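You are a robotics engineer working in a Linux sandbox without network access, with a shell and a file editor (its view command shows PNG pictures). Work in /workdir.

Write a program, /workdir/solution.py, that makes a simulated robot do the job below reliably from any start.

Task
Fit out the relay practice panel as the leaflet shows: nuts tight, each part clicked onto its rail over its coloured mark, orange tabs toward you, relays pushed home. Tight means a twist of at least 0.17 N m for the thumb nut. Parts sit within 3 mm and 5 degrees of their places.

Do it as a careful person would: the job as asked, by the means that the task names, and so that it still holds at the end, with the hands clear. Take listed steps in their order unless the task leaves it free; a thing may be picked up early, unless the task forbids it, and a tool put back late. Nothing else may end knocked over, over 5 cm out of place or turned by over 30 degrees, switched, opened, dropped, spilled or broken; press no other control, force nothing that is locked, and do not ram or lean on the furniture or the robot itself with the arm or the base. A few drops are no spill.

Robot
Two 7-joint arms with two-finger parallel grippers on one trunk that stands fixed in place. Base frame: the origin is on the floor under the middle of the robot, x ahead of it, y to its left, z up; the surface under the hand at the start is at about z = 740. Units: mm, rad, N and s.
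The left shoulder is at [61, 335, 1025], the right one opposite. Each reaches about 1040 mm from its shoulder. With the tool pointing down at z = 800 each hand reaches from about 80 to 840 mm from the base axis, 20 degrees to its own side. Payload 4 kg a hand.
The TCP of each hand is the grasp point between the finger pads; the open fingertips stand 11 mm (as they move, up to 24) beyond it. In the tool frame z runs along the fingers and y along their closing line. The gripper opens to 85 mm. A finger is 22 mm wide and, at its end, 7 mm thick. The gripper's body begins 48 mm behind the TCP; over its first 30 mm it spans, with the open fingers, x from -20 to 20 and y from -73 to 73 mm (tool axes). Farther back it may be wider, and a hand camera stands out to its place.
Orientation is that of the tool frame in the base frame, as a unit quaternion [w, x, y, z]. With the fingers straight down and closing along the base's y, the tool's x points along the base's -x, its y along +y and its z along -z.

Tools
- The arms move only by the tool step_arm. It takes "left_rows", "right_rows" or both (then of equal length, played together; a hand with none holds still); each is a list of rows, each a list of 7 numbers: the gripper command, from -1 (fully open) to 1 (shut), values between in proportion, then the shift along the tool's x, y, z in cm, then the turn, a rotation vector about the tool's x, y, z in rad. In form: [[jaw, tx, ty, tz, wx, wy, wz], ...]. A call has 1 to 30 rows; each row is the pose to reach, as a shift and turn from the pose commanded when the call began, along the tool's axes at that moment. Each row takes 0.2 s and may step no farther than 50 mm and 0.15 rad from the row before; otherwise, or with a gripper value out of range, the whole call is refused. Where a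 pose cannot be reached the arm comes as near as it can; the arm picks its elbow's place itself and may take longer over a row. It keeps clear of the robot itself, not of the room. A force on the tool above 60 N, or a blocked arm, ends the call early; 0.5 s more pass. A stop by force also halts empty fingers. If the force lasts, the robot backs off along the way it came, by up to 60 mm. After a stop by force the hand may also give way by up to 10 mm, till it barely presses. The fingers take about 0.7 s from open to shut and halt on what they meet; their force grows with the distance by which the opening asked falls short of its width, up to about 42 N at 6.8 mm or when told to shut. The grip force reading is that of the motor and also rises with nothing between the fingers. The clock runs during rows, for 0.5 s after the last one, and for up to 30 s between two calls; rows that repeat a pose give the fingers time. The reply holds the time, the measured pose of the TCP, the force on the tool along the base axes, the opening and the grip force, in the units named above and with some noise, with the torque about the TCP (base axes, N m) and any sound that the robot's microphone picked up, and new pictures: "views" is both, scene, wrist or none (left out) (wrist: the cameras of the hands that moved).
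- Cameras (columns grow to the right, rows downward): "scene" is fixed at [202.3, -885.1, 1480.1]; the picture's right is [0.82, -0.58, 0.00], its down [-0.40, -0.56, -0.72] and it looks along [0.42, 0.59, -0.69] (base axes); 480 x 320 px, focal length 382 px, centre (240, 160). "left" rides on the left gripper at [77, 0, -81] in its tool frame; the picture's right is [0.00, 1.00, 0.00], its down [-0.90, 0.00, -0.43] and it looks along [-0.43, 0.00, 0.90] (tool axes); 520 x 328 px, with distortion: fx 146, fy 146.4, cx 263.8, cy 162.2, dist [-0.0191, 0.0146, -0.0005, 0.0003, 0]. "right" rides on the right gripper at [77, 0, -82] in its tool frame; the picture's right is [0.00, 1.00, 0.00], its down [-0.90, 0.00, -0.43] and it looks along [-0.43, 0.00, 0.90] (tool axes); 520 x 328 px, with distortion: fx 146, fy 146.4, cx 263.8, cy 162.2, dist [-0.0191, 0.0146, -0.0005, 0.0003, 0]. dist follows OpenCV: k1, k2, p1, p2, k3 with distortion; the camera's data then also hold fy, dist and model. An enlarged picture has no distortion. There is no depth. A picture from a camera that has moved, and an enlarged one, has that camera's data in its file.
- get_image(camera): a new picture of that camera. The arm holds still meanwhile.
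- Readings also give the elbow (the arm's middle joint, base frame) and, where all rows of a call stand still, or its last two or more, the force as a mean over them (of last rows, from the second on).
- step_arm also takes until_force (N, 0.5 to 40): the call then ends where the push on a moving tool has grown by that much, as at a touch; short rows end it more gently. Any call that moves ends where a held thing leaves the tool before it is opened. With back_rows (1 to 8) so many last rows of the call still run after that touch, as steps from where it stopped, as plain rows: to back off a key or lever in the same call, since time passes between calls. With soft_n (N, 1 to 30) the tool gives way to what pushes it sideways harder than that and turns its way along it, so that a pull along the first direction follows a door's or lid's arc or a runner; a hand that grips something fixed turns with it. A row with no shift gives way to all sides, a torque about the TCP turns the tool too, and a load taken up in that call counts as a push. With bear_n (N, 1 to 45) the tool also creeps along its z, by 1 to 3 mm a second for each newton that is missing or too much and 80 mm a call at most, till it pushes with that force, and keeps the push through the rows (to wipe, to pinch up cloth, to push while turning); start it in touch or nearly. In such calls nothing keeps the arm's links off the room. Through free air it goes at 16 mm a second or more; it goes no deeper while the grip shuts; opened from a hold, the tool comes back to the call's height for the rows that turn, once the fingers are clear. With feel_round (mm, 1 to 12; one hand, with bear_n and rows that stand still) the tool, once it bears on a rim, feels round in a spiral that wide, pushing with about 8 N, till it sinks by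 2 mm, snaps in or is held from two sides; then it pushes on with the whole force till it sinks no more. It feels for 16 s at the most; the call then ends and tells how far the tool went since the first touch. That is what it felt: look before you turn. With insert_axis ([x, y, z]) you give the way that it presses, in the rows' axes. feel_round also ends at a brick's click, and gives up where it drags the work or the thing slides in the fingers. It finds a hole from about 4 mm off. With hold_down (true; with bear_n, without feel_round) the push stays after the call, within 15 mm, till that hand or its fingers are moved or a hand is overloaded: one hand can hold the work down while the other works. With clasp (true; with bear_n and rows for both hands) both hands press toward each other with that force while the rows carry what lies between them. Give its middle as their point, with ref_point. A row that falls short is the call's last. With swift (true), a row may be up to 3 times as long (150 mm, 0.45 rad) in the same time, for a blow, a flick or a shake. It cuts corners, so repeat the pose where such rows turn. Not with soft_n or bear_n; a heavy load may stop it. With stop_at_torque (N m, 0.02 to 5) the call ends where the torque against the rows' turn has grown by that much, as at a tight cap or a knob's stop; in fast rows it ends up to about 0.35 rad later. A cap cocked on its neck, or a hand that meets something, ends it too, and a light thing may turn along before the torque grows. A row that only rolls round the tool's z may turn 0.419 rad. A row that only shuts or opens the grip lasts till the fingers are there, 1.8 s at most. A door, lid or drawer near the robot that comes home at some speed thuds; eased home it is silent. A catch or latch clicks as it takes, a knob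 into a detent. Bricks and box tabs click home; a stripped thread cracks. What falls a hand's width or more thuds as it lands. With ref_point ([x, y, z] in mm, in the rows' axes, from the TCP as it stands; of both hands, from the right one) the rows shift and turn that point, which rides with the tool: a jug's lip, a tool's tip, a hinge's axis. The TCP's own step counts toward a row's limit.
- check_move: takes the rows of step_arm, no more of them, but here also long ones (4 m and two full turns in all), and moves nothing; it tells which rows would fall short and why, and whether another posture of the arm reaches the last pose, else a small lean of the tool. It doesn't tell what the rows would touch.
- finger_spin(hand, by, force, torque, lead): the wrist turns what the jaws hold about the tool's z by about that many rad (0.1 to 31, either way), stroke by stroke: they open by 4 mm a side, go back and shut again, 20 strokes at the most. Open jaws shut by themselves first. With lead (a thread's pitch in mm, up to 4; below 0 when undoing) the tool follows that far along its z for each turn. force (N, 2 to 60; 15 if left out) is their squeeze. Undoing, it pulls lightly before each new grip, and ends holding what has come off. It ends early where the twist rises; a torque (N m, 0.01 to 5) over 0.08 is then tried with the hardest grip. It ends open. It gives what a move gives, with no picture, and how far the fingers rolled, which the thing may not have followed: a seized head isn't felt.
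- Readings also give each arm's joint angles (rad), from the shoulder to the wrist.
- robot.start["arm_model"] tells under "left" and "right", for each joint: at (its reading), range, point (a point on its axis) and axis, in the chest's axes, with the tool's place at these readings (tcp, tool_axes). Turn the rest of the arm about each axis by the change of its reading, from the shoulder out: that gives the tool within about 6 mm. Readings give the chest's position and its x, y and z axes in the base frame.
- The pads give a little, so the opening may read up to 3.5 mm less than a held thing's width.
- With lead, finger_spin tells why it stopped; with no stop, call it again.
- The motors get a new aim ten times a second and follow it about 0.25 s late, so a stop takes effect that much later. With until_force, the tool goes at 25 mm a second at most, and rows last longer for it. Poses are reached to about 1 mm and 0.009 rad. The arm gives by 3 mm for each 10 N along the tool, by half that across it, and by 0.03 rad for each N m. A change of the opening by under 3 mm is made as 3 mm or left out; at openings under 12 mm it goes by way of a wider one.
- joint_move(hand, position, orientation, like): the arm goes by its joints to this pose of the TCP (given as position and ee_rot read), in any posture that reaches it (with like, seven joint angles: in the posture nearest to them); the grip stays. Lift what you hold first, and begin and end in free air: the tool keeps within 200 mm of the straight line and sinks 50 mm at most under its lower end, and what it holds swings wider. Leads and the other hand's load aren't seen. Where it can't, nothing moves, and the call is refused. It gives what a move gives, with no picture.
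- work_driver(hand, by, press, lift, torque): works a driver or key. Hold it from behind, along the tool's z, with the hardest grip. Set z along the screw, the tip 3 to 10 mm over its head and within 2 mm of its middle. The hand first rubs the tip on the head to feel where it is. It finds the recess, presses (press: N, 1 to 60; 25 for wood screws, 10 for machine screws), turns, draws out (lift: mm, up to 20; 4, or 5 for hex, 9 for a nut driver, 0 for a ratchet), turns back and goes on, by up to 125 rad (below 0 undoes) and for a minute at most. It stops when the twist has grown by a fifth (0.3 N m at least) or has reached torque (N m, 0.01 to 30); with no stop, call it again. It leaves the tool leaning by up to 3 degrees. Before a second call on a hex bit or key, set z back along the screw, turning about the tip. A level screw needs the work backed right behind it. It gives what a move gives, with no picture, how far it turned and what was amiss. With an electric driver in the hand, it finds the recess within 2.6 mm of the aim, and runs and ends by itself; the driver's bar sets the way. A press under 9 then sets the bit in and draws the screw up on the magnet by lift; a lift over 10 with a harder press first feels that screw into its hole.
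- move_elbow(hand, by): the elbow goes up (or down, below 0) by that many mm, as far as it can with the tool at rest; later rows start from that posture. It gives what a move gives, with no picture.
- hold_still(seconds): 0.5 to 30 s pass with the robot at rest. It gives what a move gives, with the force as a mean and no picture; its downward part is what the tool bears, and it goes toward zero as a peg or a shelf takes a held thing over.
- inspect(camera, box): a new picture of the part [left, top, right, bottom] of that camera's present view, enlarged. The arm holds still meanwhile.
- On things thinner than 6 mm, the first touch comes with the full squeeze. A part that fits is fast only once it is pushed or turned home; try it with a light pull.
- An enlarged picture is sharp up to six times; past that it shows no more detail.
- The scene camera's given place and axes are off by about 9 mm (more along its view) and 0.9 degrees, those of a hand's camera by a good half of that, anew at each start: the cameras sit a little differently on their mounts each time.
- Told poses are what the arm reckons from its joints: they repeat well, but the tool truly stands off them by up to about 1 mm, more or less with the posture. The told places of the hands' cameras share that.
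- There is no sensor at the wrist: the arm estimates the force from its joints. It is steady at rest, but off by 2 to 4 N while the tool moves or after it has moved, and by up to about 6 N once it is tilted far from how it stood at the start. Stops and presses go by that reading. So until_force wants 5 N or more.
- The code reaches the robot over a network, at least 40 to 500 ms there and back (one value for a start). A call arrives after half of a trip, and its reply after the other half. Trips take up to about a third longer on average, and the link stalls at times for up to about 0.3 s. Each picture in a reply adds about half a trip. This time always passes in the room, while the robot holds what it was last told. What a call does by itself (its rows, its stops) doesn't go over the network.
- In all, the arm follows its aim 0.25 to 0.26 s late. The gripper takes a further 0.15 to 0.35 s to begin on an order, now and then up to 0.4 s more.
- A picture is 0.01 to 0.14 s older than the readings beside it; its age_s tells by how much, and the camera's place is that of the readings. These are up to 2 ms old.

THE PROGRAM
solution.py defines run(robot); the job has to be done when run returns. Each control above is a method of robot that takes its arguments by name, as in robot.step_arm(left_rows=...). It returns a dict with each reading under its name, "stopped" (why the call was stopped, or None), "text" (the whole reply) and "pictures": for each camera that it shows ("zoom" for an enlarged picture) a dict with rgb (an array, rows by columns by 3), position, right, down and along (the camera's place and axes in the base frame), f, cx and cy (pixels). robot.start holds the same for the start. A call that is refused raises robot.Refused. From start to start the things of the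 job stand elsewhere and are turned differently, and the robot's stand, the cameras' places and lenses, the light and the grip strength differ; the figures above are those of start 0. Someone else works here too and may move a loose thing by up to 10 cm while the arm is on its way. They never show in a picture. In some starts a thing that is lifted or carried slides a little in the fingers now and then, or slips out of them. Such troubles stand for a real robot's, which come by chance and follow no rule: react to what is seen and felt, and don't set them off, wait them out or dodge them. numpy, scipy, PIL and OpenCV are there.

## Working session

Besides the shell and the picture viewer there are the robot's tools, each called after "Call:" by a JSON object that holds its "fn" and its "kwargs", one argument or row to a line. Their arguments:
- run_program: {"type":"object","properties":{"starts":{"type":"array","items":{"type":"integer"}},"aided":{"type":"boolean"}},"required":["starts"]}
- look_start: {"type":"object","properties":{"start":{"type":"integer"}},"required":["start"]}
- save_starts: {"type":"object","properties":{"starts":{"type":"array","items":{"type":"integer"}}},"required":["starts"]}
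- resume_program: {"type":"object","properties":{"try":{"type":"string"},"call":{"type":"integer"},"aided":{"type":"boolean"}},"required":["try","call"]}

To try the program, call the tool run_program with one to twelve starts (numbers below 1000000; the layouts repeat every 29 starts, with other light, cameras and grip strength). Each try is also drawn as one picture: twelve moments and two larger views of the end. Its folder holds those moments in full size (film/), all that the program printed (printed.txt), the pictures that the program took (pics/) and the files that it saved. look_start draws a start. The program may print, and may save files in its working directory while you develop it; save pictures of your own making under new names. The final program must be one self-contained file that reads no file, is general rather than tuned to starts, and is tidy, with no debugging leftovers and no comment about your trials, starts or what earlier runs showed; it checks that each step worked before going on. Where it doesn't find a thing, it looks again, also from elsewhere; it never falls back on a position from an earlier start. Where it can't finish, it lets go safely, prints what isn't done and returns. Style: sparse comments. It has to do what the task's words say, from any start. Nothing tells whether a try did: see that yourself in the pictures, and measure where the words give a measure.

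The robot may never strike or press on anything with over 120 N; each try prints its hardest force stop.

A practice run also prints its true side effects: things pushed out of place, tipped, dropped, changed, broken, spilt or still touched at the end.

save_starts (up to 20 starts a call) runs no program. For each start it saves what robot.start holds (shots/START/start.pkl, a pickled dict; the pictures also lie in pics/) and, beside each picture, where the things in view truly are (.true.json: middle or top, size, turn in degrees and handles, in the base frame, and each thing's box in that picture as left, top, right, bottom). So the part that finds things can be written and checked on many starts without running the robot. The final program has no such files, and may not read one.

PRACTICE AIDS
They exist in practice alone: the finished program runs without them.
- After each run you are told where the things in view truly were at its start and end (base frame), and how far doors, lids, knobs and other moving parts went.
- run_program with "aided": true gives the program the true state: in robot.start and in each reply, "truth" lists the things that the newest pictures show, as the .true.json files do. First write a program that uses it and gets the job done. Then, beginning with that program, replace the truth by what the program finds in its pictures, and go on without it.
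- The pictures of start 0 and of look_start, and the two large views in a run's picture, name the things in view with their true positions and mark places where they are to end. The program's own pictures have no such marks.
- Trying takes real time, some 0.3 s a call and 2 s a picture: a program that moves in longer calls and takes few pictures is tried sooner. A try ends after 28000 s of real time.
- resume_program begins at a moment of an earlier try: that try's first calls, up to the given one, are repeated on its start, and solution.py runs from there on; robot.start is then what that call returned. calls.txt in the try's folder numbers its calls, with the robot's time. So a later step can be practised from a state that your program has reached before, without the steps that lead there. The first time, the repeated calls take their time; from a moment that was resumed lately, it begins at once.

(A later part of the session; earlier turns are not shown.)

```bash
cd /workdir && ls && ls src && wc -l src/*.py solution.py
```

```text
__pycache__
cal0.pkl
cl.py
dry.py
e.py
ed.py
ends.py
g1.py
g10.py
g11.py
g12.py
g13.py
g14.py
g15.py
g16.py
g17.py
g18.py
g19.py
g2.py
g20.py
g21.py
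g22.py
g3.py
g4.py
g5.py
g6.py
g7.py
g8.py
g9.py
h1.py
h10.py
h11.py
h12.py
h13.py
h2.py
h3.py
h4.py
h5.py
h6.py
h7.py
h8.py
h9.py
i1.py
i2.py
i3.py
i4.py
i5.py
i6.py
i7.py
i8.py
j1.py
j2.py
j3.py
j4.py
j5.py
j6.py
j7.py
j8.py
k1.py
k2.py
k3.py
k4.py
k5.py
k6.py
last.py
lg.sh
m1.py
m2.py
m3.py
m4.py
m5.py
m6.py
m7.py
meas.py
mis.py
mk.sh
n1.py
n10.py
n11.py
n2.py
n3.py
n4.py
n5.py
n6.py
n7.py
n8.py
n9.py
nl.sh
off.py
p1.py
p2.py
p3.py
p4.py
p5.py
p6.py
pics
runs
seq.py
sheet.py
shots
solution.py
solution_v6_clean.py.bak
solution_v8_clean.py.bak
src
src_v1
src_v2
src_v3
src_v4
src_v5
src_v6
src_v7
src_v8
start0
tr.py
tr.sh
v
a_geom.py
b_shapes.py
c_vision.py
d_arm.py
d_kinds.py
dev.py
e1.py
e_survey.py
f_bench.py
g_plan.py
h_work.py
kin.py
t_base.py
t_collect.py
t_drop.py
t_e1.py
t_e2.py
t_e3.py
t_e4.py
t_e5.py
t_e6.py
t_e7.py
t_log.py
t_nuts.py
t_run.py
t_s1.py
t_torque.py
   101 src/a_geom.py
   219 src/b_shapes.py
   353 src/c_vision.py
   219 src/d_arm.py
   214 src/d_kinds.py
    60 src/dev.py
    30 src/e1.py
   251 src/e_survey.py
   262 src/f_bench.py
   196 src/g_plan.py
   427 src/h_work.py
    38 src/kin.py
    89 src/t_base.py
    26 src/t_collect.py
    31 src/t_drop.py
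    25 src/t_e1.py
    32 src/t_e2.py
    20 src/t_e3.py
     9 src/t_e4.py
    32 src/t_e5.py
    40 src/t_e6.py
     6 src/t_e7.py
   131 src/t_log.py
    34 src/t_nuts.py
     6 src/t_run.py
     6 src/t_s1.py
    17 src/t_torque.py
  2242 solution.py
  5116 total
```

```bash
cd /workdir && [ -d src_v9 ] || cp -r src src_v9; cat mk.sh; cat src/t_log.py; cat src/t_run.py; ls runs | tail -30
```

```text
#!/bin/bash
cd /workdir; cat src/[a-h]_*.py "$@" > solution.py; python3 -m py_compile solution.py


import pickle,time,builtins,traceback,resource
np.set_printoptions(precision=1,suppress=True,linewidth=200)
cv2.setNumThreads(1)
DEG=np.array([1,1,1,57.3,57.3,57.3])
NAME={k:n for n,k in KINDS.items()}; NAME[CHANNEL_KIND]='channel'
LOG=open('log.txt','w',buffering=1); STATE=dict(clock=0,calls=0,truth=None,pic=0)
def log(*a): builtins.print('%4d %5.0f'%(STATE['calls'],STATE['clock']),*[('%.2f'%x if isinstance(x,(float,np.floating)) else x) for x in a],file=LOG)
SHAPES={id(v):n for n,v in list(globals().items()) if isinstance(v,Shape)}
def dump(v): return dict(png=cv2.imencode('.png',v.rgb)[1],f=v.f,c=v.centre,camera=v.camera,tool=v.tool,wood=v.wood,gap=v.gap,truth=v.truth,n=v.n,blockers=[(SHAPES[id(s)],f) for s,f in v.blockers[2:] if id(s) in SHAPES])
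def save(tag,**d):
    b=pickle.dumps((tag,d)); STATE['bytes']=STATE.get('bytes',0)+len(b); open('data%02d.pkl'%(STATE['bytes']//25e6),'ab').write(b)
class Spy:
    def __init__(s,r): s.r=r; s.start=r.start; s.Refused=r.Refused
    def __getattr__(s,n):
        def f(**k):
            STATE['calls']+=1
            r=getattr(s.r,n)(**k); STATE['clock']=r.get('clock',STATE['clock']); STATE['reply']=r
            if n=='inspect': STATE['truth']=r.get('truth')
            extra=[l for l in r['text'].split('\n') if 'heard' in l or 'out of reach' in l]
            if r['stopped'] and 'as much as was asked' not in r['stopped'] or extra: log('     >',n,r['stopped'],extra)
            return r
        return f
def spy(owner,name):
    def deco(g):
        f=owner[name] if isinstance(owner,dict) else getattr(owner,name)
        h=lambda *a,**k: g(f,*a,**k)
        owner.__setitem__(name,h) if isinstance(owner,dict) else setattr(owner,name,h)
    return deco
@spy(Arm,'look')
def _(f,a,*r,**k):
    v=f(a,*r,**k); v.gap=a.gap; v.truth=STATE['truth']; v.n=STATE['calls']; return v
@spy(Trouble,'__init__')
def _(f,s,*a): log('TROUBLE',*a,'@',' '.join(x.name for x in traceback.extract_stack()[:-2] if x.name not in('_','<lambda>'))[-70:]); f(s,*a)
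@spy(globals(),'solve_mount')
def _(f,s): r=f(s); log('mount',r[0][:3,3],r[1][:3,3],np.degrees(heading(r[1])),r[2]); return r
@spy(globals(),'identify')
def _(f,kinds,place,views,*a,**k):
    t=time.process_time(); th=f(kinds,place,views,*a,**k)
    log('identify',np.array(place[:2]),len(kinds),'->',*([NAME[th.kind],th.likeness,th.middle,th.votes] if th else [None]),'%.1fs'%(time.process_time()-t))
    if len(views)==2: save('identify',place=place,views=[dump(v) for v in views],name=th and NAME[th.kind],frame=th and th.frame)
    return th
@spy(Bench,'take_stock')
def _(f,b,views,*a):
    save('stock',views=[dump(v) for v in views]); f(b,views,*a); log('stock: missing',[NAME[k] for k in b.missing()])
@spy(Bench,'sweep')
def _(f,b,*a):
    r=f(b,*a); save('sweep',views=[dump(v) for v in sum(r.values(),[])]); return r
@spy(globals(),'search_plate')
def _(f,s,v,*a):
    r=f(s,v,*a); save('search_plate',views=[dump(v)]); log('search_plate',r[0][:3,3],np.degrees(heading(r[0])),r[1]); return r
def gs(g): return 'y%s z%s w%.0f'%(g.tool[:3,1].round().astype(int),g.tool[:3,2],g.width)
def snap(b): save('bench',plate=b.plate,top=b.top,fixtures=[(SHAPES[id(s)],f) for s,f in b.fixtures],loose=[(NAME[t.kind],t.frame,t.votes,t.likeness) for t in b.loose],fitted=[(NAME[t.kind],t.frame) for t in b.fitted],arms=[(a.mount_error,a.wood) for a in b.arms],start=STATE.pop('start',None),calls=STATE['calls'])
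@spy(Fitter,'fit_part')
def _(f,b,st): log('=====',st.name,'real %.0f cpu %.0f'%(time.time()-T0,time.process_time())); snap(b); return f(b,st)
@spy(Fitter,'turn_to_face')
def _(f,b): log('===== turn'); snap(b); return f(b)
@spy(Fitter,'pick')
def _(f,b,t,h): log('pick',NAME[t.kind],t.middle,h.arm.name,gs(h.grip),'cost',h.cost,'room',h.room); return f(b,t,h)
@spy(Fitter,'take')
def _(f,b,a,t,g):
    e=offset(t.frame@g.tool,a.tool)*DEG
    try: return f(b,a,t,g)
    finally: log('  take',e,'gap',a.gap,'F',a.force)
@spy(Fitter,'hand_over')
def _(f,b,a,h): log('hand_over',h.frame[:3,3],gs(h.grip),h.cost); return f(b,a,h)
@spy(Fitter,'set_aside')
def _(f,b,a,*w): a.load and log('set_aside'); return f(b,a,*w)
@spy(Fitter,'seat')
def _(f,b,a,s):
    log('seat',a.name,gs(a.grip)); STATE['seat']=(b,s)
    try: return f(b,a,s)
    finally: STATE['seat']=None
@spy(Fitter,'press_on_top')
def _(f,*a): log('PRESS ON TOP'); return f(*a)
@spy(Fitter,'check_load')
def _(f,*a):
    x=f(*a)
    if not x: log('  SHIFTED',a[1].load.in_doubt)
    return x
def where(a):
    b,s=STATE['seat']; p=inv(b.plate)@a.held; return np.r_[(p-s)[:3,3],rotvec(p[:3,:3]@s[:3,:3].T)]*DEG
@spy(Arm,'feel')
def _(f,a,*r,**k):
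    x=f(a,*r,**k)
    if STATE.get('seat') and a.load and (x or where(a)[2]<8): log('  touch' if x else '  no touch',where(a),'F',a.force)
    elif x: log('  touch',offset(r[0],a.tool)*DEG,a.force)
    return x
@spy(Fitter,'push_home')
def _(f,b,a,*u):
    STATE['trace']=tr=[]; x=f(b,a,*u); STATE['trace']=None; log('  push',x,' '.join('%.1f:%.0f'%(w[2],F[2]) for w,F in tr),'side',tr[-2][1][:2] if len(tr)>1 else '',where(a)); return x
@spy(Arm,'call')
def _(f,a,c,**k):
    r=f(a,c,**k)
    if STATE.get('trace') is not None: STATE['trace'].append((where(a),a.force))
    if c=='finger_spin': log('  spin',r.get('fingers rolled'),r.get('strokes'),a.gap,a.force,r.get(a.name+'_torque'))
    return r
@spy(globals(),'fit_in_hand')
def _(f,s,g,v):
    x,sc=f(s,g,v); log('  held',np.r_[v.tool[:3,:3].T@(apply(x,s.middle)-apply(g,s.middle)),v.tool[:3,:3].T@rotvec(x[:3,:3]@g[:3,:3].T)]*DEG,sc); save('held',shape=SHAPES[id(s)],guess=g,frame=x,views=[dump(v)]); return x,sc
@spy(Thing,'orient')
def _(f,t,vs):
    was=t.votes.any(); x=f(t,vs)
    if x and was: log('  GUISE CHANGED',t.votes)
    return x
@spy(globals(),'track_plate')
def _(f,s,v,g):
    x=f(s,v,g)
    if x is None or apart(g,x)[0]>2: log('  plate',None if x is None else offset(g,x)*DEG); save('plate',guess=g,frame=x,views=[dump(v)])
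    return x
@spy(Fitter,'measure')
def _(f,b,a,t,*r):
    e,sc=f(b,a,t,*r); log('  SEATED',e*DEG,sc); return e,sc
@spy(Planner,'stroke')
def _(f,b,p): x=f(b,p); log('stroke',x[0].name,x[1][:2,3],len(x[2]),len(p),p[-1][:2,3],np.degrees(heading(p[-1]))); return x
@spy(globals(),'find_tumbled')
def _(f,kind,place,views,known,*a):
    t=time.process_time(); th=f(kind,place,views,known,*a)
    log('tumbled',NAME[kind],np.array(place),'->',*([th.likeness,th.middle,th.frame[2,:3],th.votes] if th else [None]),'%.1fs'%(time.process_time()-t))
    save('tumbled',place=place,views=[dump(v) for v in views],name=NAME[kind],frame=th and th.frame,known=[(SHAPES[id(s)],x) for s,x in known],patch=a[0] if a else None)
    return th
@spy(globals(),'changed_patches')
def _(f,a,b,s,z,*k):
    r=f(a,b,s,z,*k); log('changes',[len(p) for p in r]); save('changes',views=[dump(a),dump(b)],shape=SHAPES[id(s)],frame=z); return r
@spy(Fitter,'recover')
def _(f,b):
    import sys
    e=sys.exc_info()[1]
    if e is not None and not isinstance(e,Trouble): log('TROUBLE Traceback',traceback.format_exc())
    return f(b)
final_run=run; T0=time.time()
def run(robot):
    STATE['start']=dict(robot.start)
    try: final_run(Spy(robot))
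    except Exception: log(traceback.format_exc()); print('CRASHED')
    log('end real %.0f cpu %.0f MB %.0f'%(time.time()-T0,time.process_time(),resource.getrusage(0).ru_maxrss/1e3))
035_start85
035_start86
035_start89
036_start124
036_start125
036_start136
036_start87
036_start88
036_start90
036_start91
036_start92
036_start93
036_start94
037_start136
037_start90
038_start90
cal0.pkl
cal1.pkl
cal13.pkl
cal2.pkl
cal20.pkl
cal26.pkl
cal6.pkl
cal9.pkl
nutcases.pkl
nuts_a.pkl
nuts_b.pkl
nuts_side.pkl
parts0.pkl
sightings.pkl
```

```bash
cd /workdir && cat src/g_plan.py src/d_kinds.py
```

```text
# ---------------------------------------------------------------- planning

Hold = collections.namedtuple("Hold", "cost arm grip frame room")  # frame: the pose of the part
HAND_OVER, SET_ASIDE = 3.0, 12.0  # costs, on the scale of the grips' costs
HOVER = 95.0
BACK_OFF = shift(z=-60)
HANDLES = [Grip(shift(x, y, STRIP) @ grip.tool, grip.width, abs(x) / 200)
           for x in (0, -106, 106) for y in (RAIL_Y, -RAIL_Y)
           for grip in KINDS["rail"].grips if grip.cost == 0 and grip.tool[2, 2] < 0]


def cheapest(holds):
    return min(filter(None, holds), key=lambda hold: hold.cost, default=None)


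@functools.lru_cache(None)
def go_together(a, b):
    """Whether two hands can have these grips on one part at once."""
    if a.tool[:3, 2] @ b.tool[:3, 2] > 0.1:
        return False
    return all(room(hand(a.width + open_a, a.tool @ shift(z=-back_a)),
                    hand(b.width + open_b, b.tool @ shift(z=-back_b))) > 2
               for open_a, back_a, open_b, back_b in ((0, 0, 0, 0), (12, 0, 14, 0), (12, 15, 0, 0), (0, 0, 14, 15)))


class Planner(Bench):
    """Chooses hands, grips and ways."""

    def __init__(self, robot):
        super().__init__(robot)
        self.setbacks = collections.Counter()

    def hold(self, arm, grip, frame, obstacles, tilt=0.85):
        """A hold on a part at a pose, if the hand gets there and has room to open."""
        tool = frame @ grip.tool
        if -tool[2, 2] < np.cos(tilt) or lowest(hand(grip.width, tool)) < TABLE + 1:
            return None
        if not arm.chain.spans(shift(z=55) @ tool) or not arm.reaches(tool):
            return None
        free = room(hand(grip.width + 9, tool) + hand(grip.width, tool)[:1], obstacles)
        free = min(free, room(hand(grip.width + 20, shift(z=40) @ tool), self.fixtures[:1]))
        stretch = arm.chain.stretch(tool)
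        cost = grip.cost + self.setbacks[arm, grip] + 0.4 * max(0, 6 - free) + 0.02 * max(0, stretch - 670)
        if free > 0.7 and arm.reaches(arm.eased(shift(z=HOVER) @ tool)):
            return Hold(cost, arm, grip, frame, free)
        return None

    def free_spots(self, near, radius, without=None, count=5):
        """Places on the table, well within reach, with room around them."""
        free = np.minimum(depth_in(~footprint(self.obstacles(without))), depth_in(self.top) - 45)
        merit = np.minimum(free, radius + 35) - 0.08 * np.linalg.norm(MAP - near[:2], axis=2)
        merit -= 0.3 * abs(self.inward(MAP)).max(2)
        merit[(free < radius) | (abs(MAP - (500, 0)) > (190, 450)).any(2)] = -np.inf
        spots = []
        while len(spots) < count and merit.max() > -np.inf:
            spots.append(MAP[np.unravel_index(merit.argmax(), merit.shape)])
            merit[np.linalg.norm(MAP - spots[-1], axis=2) < 70] = -np.inf
        return spots

    def meeting(self, giver, given, taken, shape, spots):
        """A pose of a part in the air at which one hand can give it to the other."""
        taker = self.other(giver)
        across = unit(given.tool[:3, 2] - taken.tool[:3, 2]) * taker.side
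        lined_up = pose(axes=Rotation.align_vectors([Y], [across])[0].as_matrix()) @ pose(-shape.middle)
        turns = [turn(z=yaw) @ turn(y=roll) @ lined_up for yaw in (0, -0.5, 0.5) for roll in np.arange(16) * PI / 8]

        def ease(frame):
            a, b = (frame @ given.tool)[:3], (frame @ taken.tool)[:3]
            return (a + b)[:, 2] @ (0.3, 0, -1) + abs(a - b)[1, 2] + 0.2 * (a + b)[2, 0]

        turns, obstacles = sorted(turns, key=ease)[:-9:-1], self.obstacles(giver.load)
        for spot, turned in itertools.product(spots, turns):
            for height in (115, 190):
                frame = shift(*spot, TABLE + height) @ turned
                bodies = hand(given.width + 12, frame @ given.tool) + hand(taken.width + 14, frame @ taken.tool)
                if lowest(bodies) < TABLE + 30 or room(bodies + [(shape, frame)], obstacles) < 25:
                    continue
                if all(arm.reaches(frame @ grip.tool @ back) for back in (BACK_OFF, np.eye(4))
                       for arm, grip in ((taker, taken), (giver, given))):
                    return frame
                break
        return None

    def ways(self, step, near):
        """Gives a function that tells the next hold, with the whole cost, from a grip on a part to its seat."""
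        obstacles = self.obstacles()
        spots = self.free_spots(np.array([480, 0.5 * near[1]]), 15, count=3) + [(470, 0)]

        @functools.lru_cache(None)
        def way_on(arm, grip, hand_overs=2):
            if not hand_overs:
                return cheapest(self.hold(arm, grip, self.plate @ step.seat @ twin, obstacles, 0.56)
                                for twin in step.kind.twins)
            best = way_on(arm, grip, hand_overs - 1)
            limit = best.cost if best else SET_ASIDE
            if limit < hand_overs * HAND_OVER + 0.5:
                return best
            grips = [g for g in step.kind.grips if hand_overs == 1 or g.cost < 1.5 and go_together(grip, g)]
            onward = [(hold.cost + HAND_OVER + self.setbacks[self.other(arm), taken], taken) for taken in grips
                      if (hold := way_on(self.other(arm), taken, hand_overs - 1))]
            for cost, taken in sorted(onward, key=lambda item: item[0] + 0.1 * item[1].cost):
                if cost < limit and go_together(grip, taken):
                    frame = self.meeting(arm, grip, taken, step.kind.shape, spots)
                    if frame is not None:
                        return Hold(cost, self.other(arm), taken, frame, 0)
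            return best

        return way_on

    def picks(self, thing):
        """The holds on a part where it lies. As a last resort the fingers come askew and turn it as they shut."""
        obstacles = self.obstacles(thing)
        twists = (0, 0.35, 0.7, 1.05) if thing.shape is NUT else (0, 0.18, 0.35)
        for twist, grips in itertools.product(twists, (thing.kind.grips, nips(thing.shape))):
            frames = [pose(thing.middle) @ turn(z=a) @ pose(-thing.middle) @ thing.frame for a in {twist, -twist}]
            holds = [self.hold(*choice, obstacles) for choice in itertools.product(self.arms, grips, frames)]
            if any(holds):
                return sorted(filter(None, holds), key=lambda hold: hold.cost)
        return []

    def best_pick(self, thing, way_on):
        holds = self.picks(thing)[:16]
        best = holds[0]._replace(cost=holds[0].cost + SET_ASIDE) if holds else None
        for hand_overs, hold in itertools.product(range(3), holds):
            if hold.cost + hand_overs * HAND_OVER < best.cost and (onward := way_on(hold.arm, hold.grip, hand_overs)):
                best = cheapest([best, hold._replace(cost=hold.cost + onward.cost)])
        return best

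    def lay_down(self, arm, way_on, rests):
        """Where to put down what a hand holds, if possible so that it can go on from there."""
        kind, obstacles, best = arm.load.kind, self.obstacles(), None
        rests = [(rest, TABLE + max(0, 2 + lowest([(kind.shape, rest)]) - lowest(hand(arm.gap, rest @ arm.grip.tool))))
                 for rest in rests if (rest @ arm.grip.tool)[2, 2] < -0.6]
        for spot in self.free_spots(np.array([460, 0.4 * arm.tool[1, 3]]), min(kind.shape.radius, 30) + 8, count=14):
            frames = [frame for rest, level in rests for frame in all_headings(kind.shape, rest, spot, level, 8)
                      if clearance(kind.shape, frame, obstacles) > 8]
            hold = cheapest(self.hold(arm, arm.grip, frame, obstacles, 0.95) for frame in frames)
            if hold:
                again = way_on and self.best_pick(Thing(kind, hold.frame), way_on)
                best = cheapest([best, hold._replace(cost=again.cost if again else SET_ASIDE)])
                if best.cost < SET_ASIDE or not way_on:
                    break
        return best

    def slide_path(self, end_cost):
        """Poses through which the plate can slide, round what is in the way, to where end_cost is least."""
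        def grid(half):
            return 4.0 * np.dstack(np.mgrid[-half:half + 1, -half:half + 1])

        def overlaps(mask, margin):
            local = sample(mask.astype(np.float32), (grid(85) + self.plate[:2, 3] - MAP_CORNER)[..., ::-1] / CELL)
            shapes = ((abs(grid(44) @ rotation(a * Z)[:2, :2]) < (125 + margin, 100 + margin)).all(2) for a in angles)
            return np.array([cv2.filter2D(local, -1, np.float32(s))[45:-45, 45:-45] for s in shapes]).round(2)

        angles = wrap(np.arange(72) * PI / 36)
        places = grid(40) + self.plate[:2, 3]
        blocked = footprint(self.fixtures + [thing.body for thing in self.loose])
        blocked |= (depth_in(~self.top) > 45) | (MAP[..., 0] < 195)
        toll = 1 + 0.2 * overlaps(blocked, 10) + 4 * overlaps(blocked, 3) + 0.004 * overlaps(~self.top, 0)
        ahead = np.float32([end_cost(places, a) for a in angles]) + overlaps(~self.top, 5) + 3 * toll
        for _ in range(160):
            beside = ndimage.minimum_filter(ahead, footprint=ndimage.generate_binary_structure(3, 1), mode="nearest")
            beside[[0, -1]] = np.minimum(beside[[0, -1]], ahead[[-1, 0]])
            ahead = np.minimum(ahead, beside + toll)
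        cells = [np.array([round(heading(self.plate) * 36 / PI), 40, 40])]
        while True:
            near = np.clip(cells[-1] + np.int_([0 * X, X, -X, Y, -Y, Z, -Z]), (-999, 0, 0), (999, 80, 80))
            best = ahead[near[:, 0] % 72, near[:, 1], near[:, 2]].argmin()
            if best == 0:
                break
            cells.append(near[best])
        cells = np.array([(heading(self.plate) * 36 / PI, 40, 40)] * 2 + cells[1:] + cells[-1:] * 2)
        return [shift(*self.plate[:2, 3] + 4 * (xy - 40), self.plate[2, 3]) @ turn(z=k * PI / 36)
                for k, xy in ((row[0], row[1:]) for row in ndimage.uniform_filter1d(cells, 3, axis=0))]

    def stroke(self, path):
        """The hand, and the grip on a rail, that take the plate farthest along a path."""
        options = []
        obstacles = self.fixtures + [thing.body for thing in self.loose]
        on_plate = [body for body in self.panel() if body[0] is not RAIL]
        for arm, handle in itertools.product(self.arms, HANDLES):
            joints = arm.chain.solve(self.plate @ handle.tool)
            if joints is None or room(hand(46, self.plate @ handle.tool), on_plate) < 1.5:
                continue
            tools = []
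            for tool in (frame @ handle.tool for frame in path):
                last, joints = joints, arm.chain.solve(tool)
                if joints is None or abs(joints - last)[6] > 1 or room(hand(46, tool), obstacles) < 5:
                    break
                tools.append(tool)
            options.append(((len(tools) - handle.cost) / (1 + self.setbacks[arm, handle]), arm, handle, tools))
        if not any(option[3] for option in options):
            raise Trouble("no hand can take hold of the plate")
        return max(options, key=lambda option: option[0])[1:]


# ---------------------------------------------------------------- kinds of parts

UPRIGHT, ON_SIDE, ON_END, OVERTURNED = np.eye(4), turn(y=PI / 2), turn(x=PI / 2), turn(y=PI)
HALF_TURN = [np.eye(4), turn(z=PI)]
TILTS = (0, 0.25, -0.25, 0.5, -0.5, 0.75, -0.75)


@dataclasses.dataclass(eq=False)
class Grip:
    tool: np.ndarray
    width: float
    cost: float


def pinch(closing, approach, tip, width, cost=0.0, corner=11):
    """Tool poses in a part's frame, both ways round and tilted, with the fingers' corners no deeper than tip."""
    grips = []
    for flip, tilt in itertools.product(HALF_TURN, TILTS):
        straight = pose(tip - 6 * approach, np.c_[np.cross(closing, approach), closing, approach]) @ flip
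        deeper = (6 - corner * abs(np.sin(tilt))) / np.cos(tilt)
        grips.append(Grip(straight @ turn(y=tilt) @ shift(z=deeper - finger_reach(width)), width, cost + 4 * abs(tilt)))
    return grips


def side_pinch(closing, across, depth, z, width, cost=0.0):
    return [grip for way in (across, -across) for grip in pinch(closing, way, way * depth + z * Z, width, cost)]


@functools.lru_cache(None)
def nips(shape):
    """Shallow grips all round a part, for when it lies where its usual grips have no room."""
    if shape is NUT:
        ways = [(closing, way) for closing in ring(1, 0, n=8)[:4] for way in (Z, -Z)] + [(Y, X)]
        return [grip for closing, way, z, width in [(*pair, 13.2, 23) for pair in ways] + [(Z, X, 9, 18)]
                for depth, side in itertools.product((4.5, 1.5), (0, -6, 6))
                for grip in pinch(closing, way, z * Z + depth * way + side * np.cross(way, closing), width,
                                  4 - depth / 2 + abs(side) / 8, corner=3)]
    if shape is RAIL:
        return [grip for x in (-105, -70, 70, 105)
                for grip in pinch(Y, -Z, (x, 0, 3), 35, abs(x) / 20) + pinch(Y, Z, (x, 0, 5), 27, abs(x) / 20)]
    cores = {BLOCK: [(0, slab(6, 25, FOOT, 42)), (1, slab(6, 25, 0, 33.8))],
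             BREAKER: [(0, slab(8.75, 40, FOOT, 49.6)), (0, slab(8.75, 22.3, 49.6, 67.8)),
                       (1, slab(8.75, 22.3, 59, 67.8)), (2, box(-8.75, 8.75, 5, 6, FOOT, 67.8))],
             EARTH_BAR: [(0, slab(7.9, 28.2, FOOT, 25.3)), (1, slab(7.9, 28.2, 0, 25.3))]}
    for base, half in ((NARROW_BASE, 11.25), (WIDE_BASE, 14.6)):
        cores[base] = [(0, slab(half, 33, FOOT, 26.8)), (2, slab(half, 6, FOOT, SOCKET))]
    end_to_end = slab(3, 3, -PIN_LENGTH, shape.corners[:, 2].max())  # slim, so that a pad covers several pins
    relay = [(0, shape.solids[0]), (1, shape.solids[0]), (2, end_to_end)]
    grips = []
    for axis, core in cores.get(shape, relay):
        middle, size, closing = core.mean(0), np.ptp(core, axis=0), np.eye(3)[axis]
        pad = spots(np.arange(-10.5, 11), [0], finger_reach(size[axis]) - np.arange(0.5, 20))
        for way in (sign * np.roll(closing, k) for k in (1, 2) for sign in (1, -1)):
            across = np.cross(way, closing)
            for side in (0, -1, 1):
                tip = middle + way * (7.5 - size / 2) + side * across * np.maximum(size / 2 - 2, 0)
                grips += [grip for grip in pinch(closing, way, tip, size[axis], 3 + abs(side) + axis)
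                          if (abs(apply(grip.tool, pad) - middle) < size / 2).all(1).sum() > 15]
    return grips


def patch_cue(points, weights, bias):
    """Evidence from -1 to 1 that some points of a part have a telling tint."""
    def cue(shape, frame, view):
        seen = points[view.shows_on(shape, frame, points)]
        if not len(seen):
            return 0.0
        tints = tint(sample(view.rgb, view.project(apply(frame, seen)))) - view.wood
        return np.clip(tints @ weights + bias, -1, 1).sum() / (len(seen) + 1)
    return cue


def pin_cue(shape, frame, view):
    """Evidence from -1 to 1 that a relay's uneven pin rows run as its pose says."""
    def faintest_pin(x, rows, zs):
        ys = np.arange(-1, 1.1, 0.25)[:, None, None] + rows[:, None] + (-1.1, 0, 1.1)
        tints = tint(sample(view.rgb, view.project(apply(frame, spots([x], ys.ravel(), zs))))) * (2, 2, 1)
        ridges = (-0.5, 1, -0.5) @ tints.reshape(*ys.shape, len(zs), 3).mean(3)
        return max(0, (ridges * unit(ridges.sum(1, keepdims=True))).sum(2).min(1).max())

    evidence = 0.0
    for x in (-PIN_X, PIN_X):
        zs = np.arange(0.75 - PIN_LENGTH, -1, 0.5)
        zs = zs[view.shows_on(shape, frame, spots([x], [0], zs))]
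        if len(zs) > 2:
            right, mirrored = faintest_pin(x, PIN_ROWS, zs), faintest_pin(x, -PIN_ROWS, zs)
            evidence += 0.5 * (right - mirrored) / (right + mirrored + 0.03)
    return evidence


def spots(xs, ys, zs):
    return np.array(list(itertools.product(xs, ys, zs)), float)


DARK = (0, 0, -2.5), -1.6
TAB_CUE = patch_cue(np.vstack([spots((-3.5, 3.5), (-38.5, -40.5), (1.2, 3.6)), spots((-2, 2), (-42,), (1.2, 3.6)),
                               spots((-5, 5), (-38.5, -39.5, -40.5), (2.4,))]), (2, -2, 0), -1.1)


class Kind:
    """twins: turns that leave a part the same; guises: turns that only its cues tell apart."""

    def __init__(self, shape, colour, spread, rests, grips, twins=HALF_TURN[:1], guises=HALF_TURN[:1], cues=()):
        self.shape, self.colour, self.colour_spread = shape, np.array(colour), np.array(spread)
        self.rests, self.tumbles = rests
        self.grips, self.twins, self.guises, self.cues = grips, twins, guises, cues


def block_kind(colour, spread):
    grips = (pinch(Y, -Z, (6.5, 0, 22.5), 50) + pinch(Y, -Z, (-6.5, 0, 22.5), 50) + side_pinch(Y, X, 4, 7.5, 50)
             + side_pinch(Z, X, 4, 26.8, 38.2, 1) + side_pinch(X, Y, -10, 8, 12, 1) + pinch(X, Z, 20 * Z, 12, 1))
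    return Kind(BLOCK, colour, spread, ([ON_SIDE, UPRIGHT], [ON_END, OVERTURNED]), grips, twins=HALF_TURN)


def base_kind(shape, colour, spread):
    width = np.ptp(shape.corners[:, 0])
    grips = (pinch(X, -Z, 13 * Z, width) + pinch(Y, -Z, 18.5 * Z, 52, 1.5) + pinch(X, Z, 20 * Z, width)
             + side_pinch(Y, X, 6, 30.3, 52) + side_pinch(Z, X, 6, 18.25, 21.1, 1))
    return Kind(shape, colour, spread, ([ON_SIDE, UPRIGHT], [OVERTURNED]), grips, guises=HALF_TURN, cues=[TAB_CUE])


def relay_kind(shape, colour, spread, end_cue):
    thick, wide, high = np.ptp(shape.solids[0], axis=0)
    top = shape.corners[:, 2].max()
    grips = (pinch(Y, -Z, 19.5 * Z, wide) + pinch(X, -Z, 19.5 * Z, thick, 1.5) + pinch(Y, Z, 12 * Z, wide)
             + side_pinch(Y, X, 5, 4, wide) + side_pinch(X, Y, 2, 4, thick)
             + side_pinch(Z, X, 7, (top - PIN_LENGTH) / 2, top + PIN_LENGTH, 6))
    guises = HALF_TURN + [shift(z=high) @ turn(x=PI), shift(z=high) @ turn(y=PI)]
    rests = [rest @ guise for rest in (ON_SIDE, ON_END) for guise in HALF_TURN], [OVERTURNED, UPRIGHT]
    return Kind(shape, colour, spread, rests, grips, guises=guises, cues=[end_cue, pin_cue])


KINDS = {
    "rail": Kind(RAIL, (-0.1, 0.15, -0.3), (0.2, 0.3, 2), ([UPRIGHT], [OVERTURNED]),
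                 [grip for x in (0, -35, 35) for grip in pinch(Y, -Z, (x, 0, 1), 35, abs(x) / 25)]
                 + pinch(Y, Z, (35, 0, 5), 27, 1) + pinch(Y, Z, (35, 0, 12), 35), twins=HALF_TURN),
    "thumb nut": Kind(NUT, (0.15, -0.6, -0.65), (0.2, 0.35, 0.9), ([UPRIGHT, OVERTURNED], [ON_SIDE, turn(y=1.08)]),
                      [grip for way in ring(1, 0, n=12)[:6] for grip in pinch(way, -Z, 8.5 * Z, 23, corner=3)
                       + pinch(way, Z, 5.5 * Z, 14, corner=6.5)]
                      + [grip for grip in side_pinch(Y, X, 4, -5.5, 14) if -0.3 < grip.tool[2, 2] < 0.1],
                      twins=[turn(z=a) for a in np.arange(4) * PI / 2]),
    "circuit breaker": Kind(BREAKER, (-0.12, 0.2, 0.1), (0.12, 0.15, 0.45), ([UPRIGHT, ON_SIDE], []),
                            pinch(X, -Z, 42 * Z, 17.5) + pinch(Y, -Z, 53 * Z, 44.6, 1.5)
                            + side_pinch(Y, X, 6, 63, 44.6),
                            guises=HALF_TURN, cues=[patch_cue(spots((-4, 0, 4), (14, 16), (67.8,)), (3, 0, 0), -0.7),
                                                    patch_cue(spots((-5.8, 0, 5.8), (-13, -11), (73, 76.5)), *DARK)]),
    "earth bar": Kind(EARTH_BAR, (-0.82, -0.39, -0.25), (0.45, 0.3, 0.6), ([ON_SIDE, UPRIGHT], []),
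                      pinch(X, -Z, 13 * Z, 16) + pinch(Y, -Z, 13 * Z, 56, 1.5) + side_pinch(Y, X, 5.5, 13, 56)
                      + side_pinch(Z, X, 5.5, 22.7, 30, 1), twins=HALF_TURN),
    "red block": block_kind((0.9, 0.13, -0.9), (0.5, 0.3, 0.8)),
    "grey block": block_kind((-0.15, 0.24, -0.17), (0.12, 0.15, 0.5)),
    "blue block": block_kind((-0.63, 0.75, -0.45), (0.35, 0.35, 0.6)),
    "narrow black base": base_kind(NARROW_BASE, (-0.06, 0.11, -1.3), (0.15, 0.2, 0.5)),
    "blue base": base_kind(NARROW_BASE, (-0.58, 0.72, -0.48), (0.35, 0.35, 0.6)),
    "wide black base": base_kind(WIDE_BASE, (-0.06, 0.11, -1.3), (0.15, 0.2, 0.5)),
    "grey base": base_kind(WIDE_BASE, (-0.13, 0.22, -0.3), (0.15, 0.2, 0.35)),
    "clear relay": relay_kind(CLEAR_RELAY, (-0.04, 0.09, -0.48), (0.15, 0.2, 0.6), patch_cue(
        np.vstack([spots((-10.3, 0, 10.3), (-11, -3, 2.5, 11), (0, 3)), spots((-5, 5), (-13.25, 13.25), (3,))]),
        *DARK)),
    "amber relay": relay_kind(AMBER_RELAY, (0.3, -0.55, -0.62), (0.2, 0.35, 0.6),
                              patch_cue(spots((-9, -2, 2, 9), (-11, -3, 2.5, 11), (0,)), (-2, 2, -1), -0.2)),
    "timer": relay_kind(TIMER, (-0.085, 0.075, 0.25), (0.1, 0.15, 0.4), patch_cue(
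        np.vstack([spots((-8.2, -4, 0, 4, 8.2), (-4,), (48, 50.6)), spots((0,), (-12.2, 4.2), (48,))]), *DARK)),
}
CHANNEL_KIND = Kind(CHANNEL, (0.3, 0.35, -0.35), (0.2, 0.2, 0.6), ([UPRIGHT], []), [])

Step = collections.namedtuple("Step", "name kind seat")
ON_RAIL = STRIP + 7.5 - FOOT
SOCKET_Y = -47.3
RELAYS = {"narrow black base": "clear relay", "blue base": "clear relay",
          "wide black base": "amber relay", "grey base": "timer"}
STEPS = [Step(name, KINDS[name], shift(*place)) for name, *place in
         [("rail", 0, y, STRIP) for y in (RAIL_Y, -RAIL_Y)]
         + [("thumb nut", *stud, STRIP + 1) for stud in STUDS]
         + [(name, *mark[:2], ON_RAIL) for name, marks in MARKS.items() for mark in marks]
         + [(name, MARKS[base][0][0], SOCKET_Y, ON_RAIL + SOCKET) for base, name in RELAYS.items()]]


class Thing:
    """A part, where it is, and what the pictures so far say for each of its guises."""

    def __init__(self, kind, frame, likeness=0.0, views=()):
        self.kind, self.shape, self.frame = kind, kind.shape, frame
        self.likeness, self.views = likeness, views
        self.votes = np.zeros(len(kind.guises))
        self.refused = self.in_doubt = False
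        self.moves = 0

    @property
    def body(self):
        return self.shape, self.frame

    @property
    def middle(self):
        return apply(self.frame, self.shape.middle)

    def orient(self, views):
        """Turns the pose the way round that the cues favour; tells whether that changed it."""
        for view, cue in itertools.product(views, self.kind.cues):
            self.votes += view.scale(self.middle) * np.array([cue(self.shape, self.frame @ guise, view)
                                                              for guise in self.kind.guises])
        best = int(self.votes.argmax())
        self.frame = self.frame @ self.kind.guises[best]
        self.votes = self.votes[np.arange(len(self.votes)) ^ best]
        return best != 0

    def refuse(self):
        """Notes that the part would not go home. A relay is first tried the other way round."""
        self.in_doubt = self.refused or pin_cue not in self.kind.cues
        self.refused = True
        if not self.in_doubt:
            self.votes[1] = self.votes[0] + 30
```

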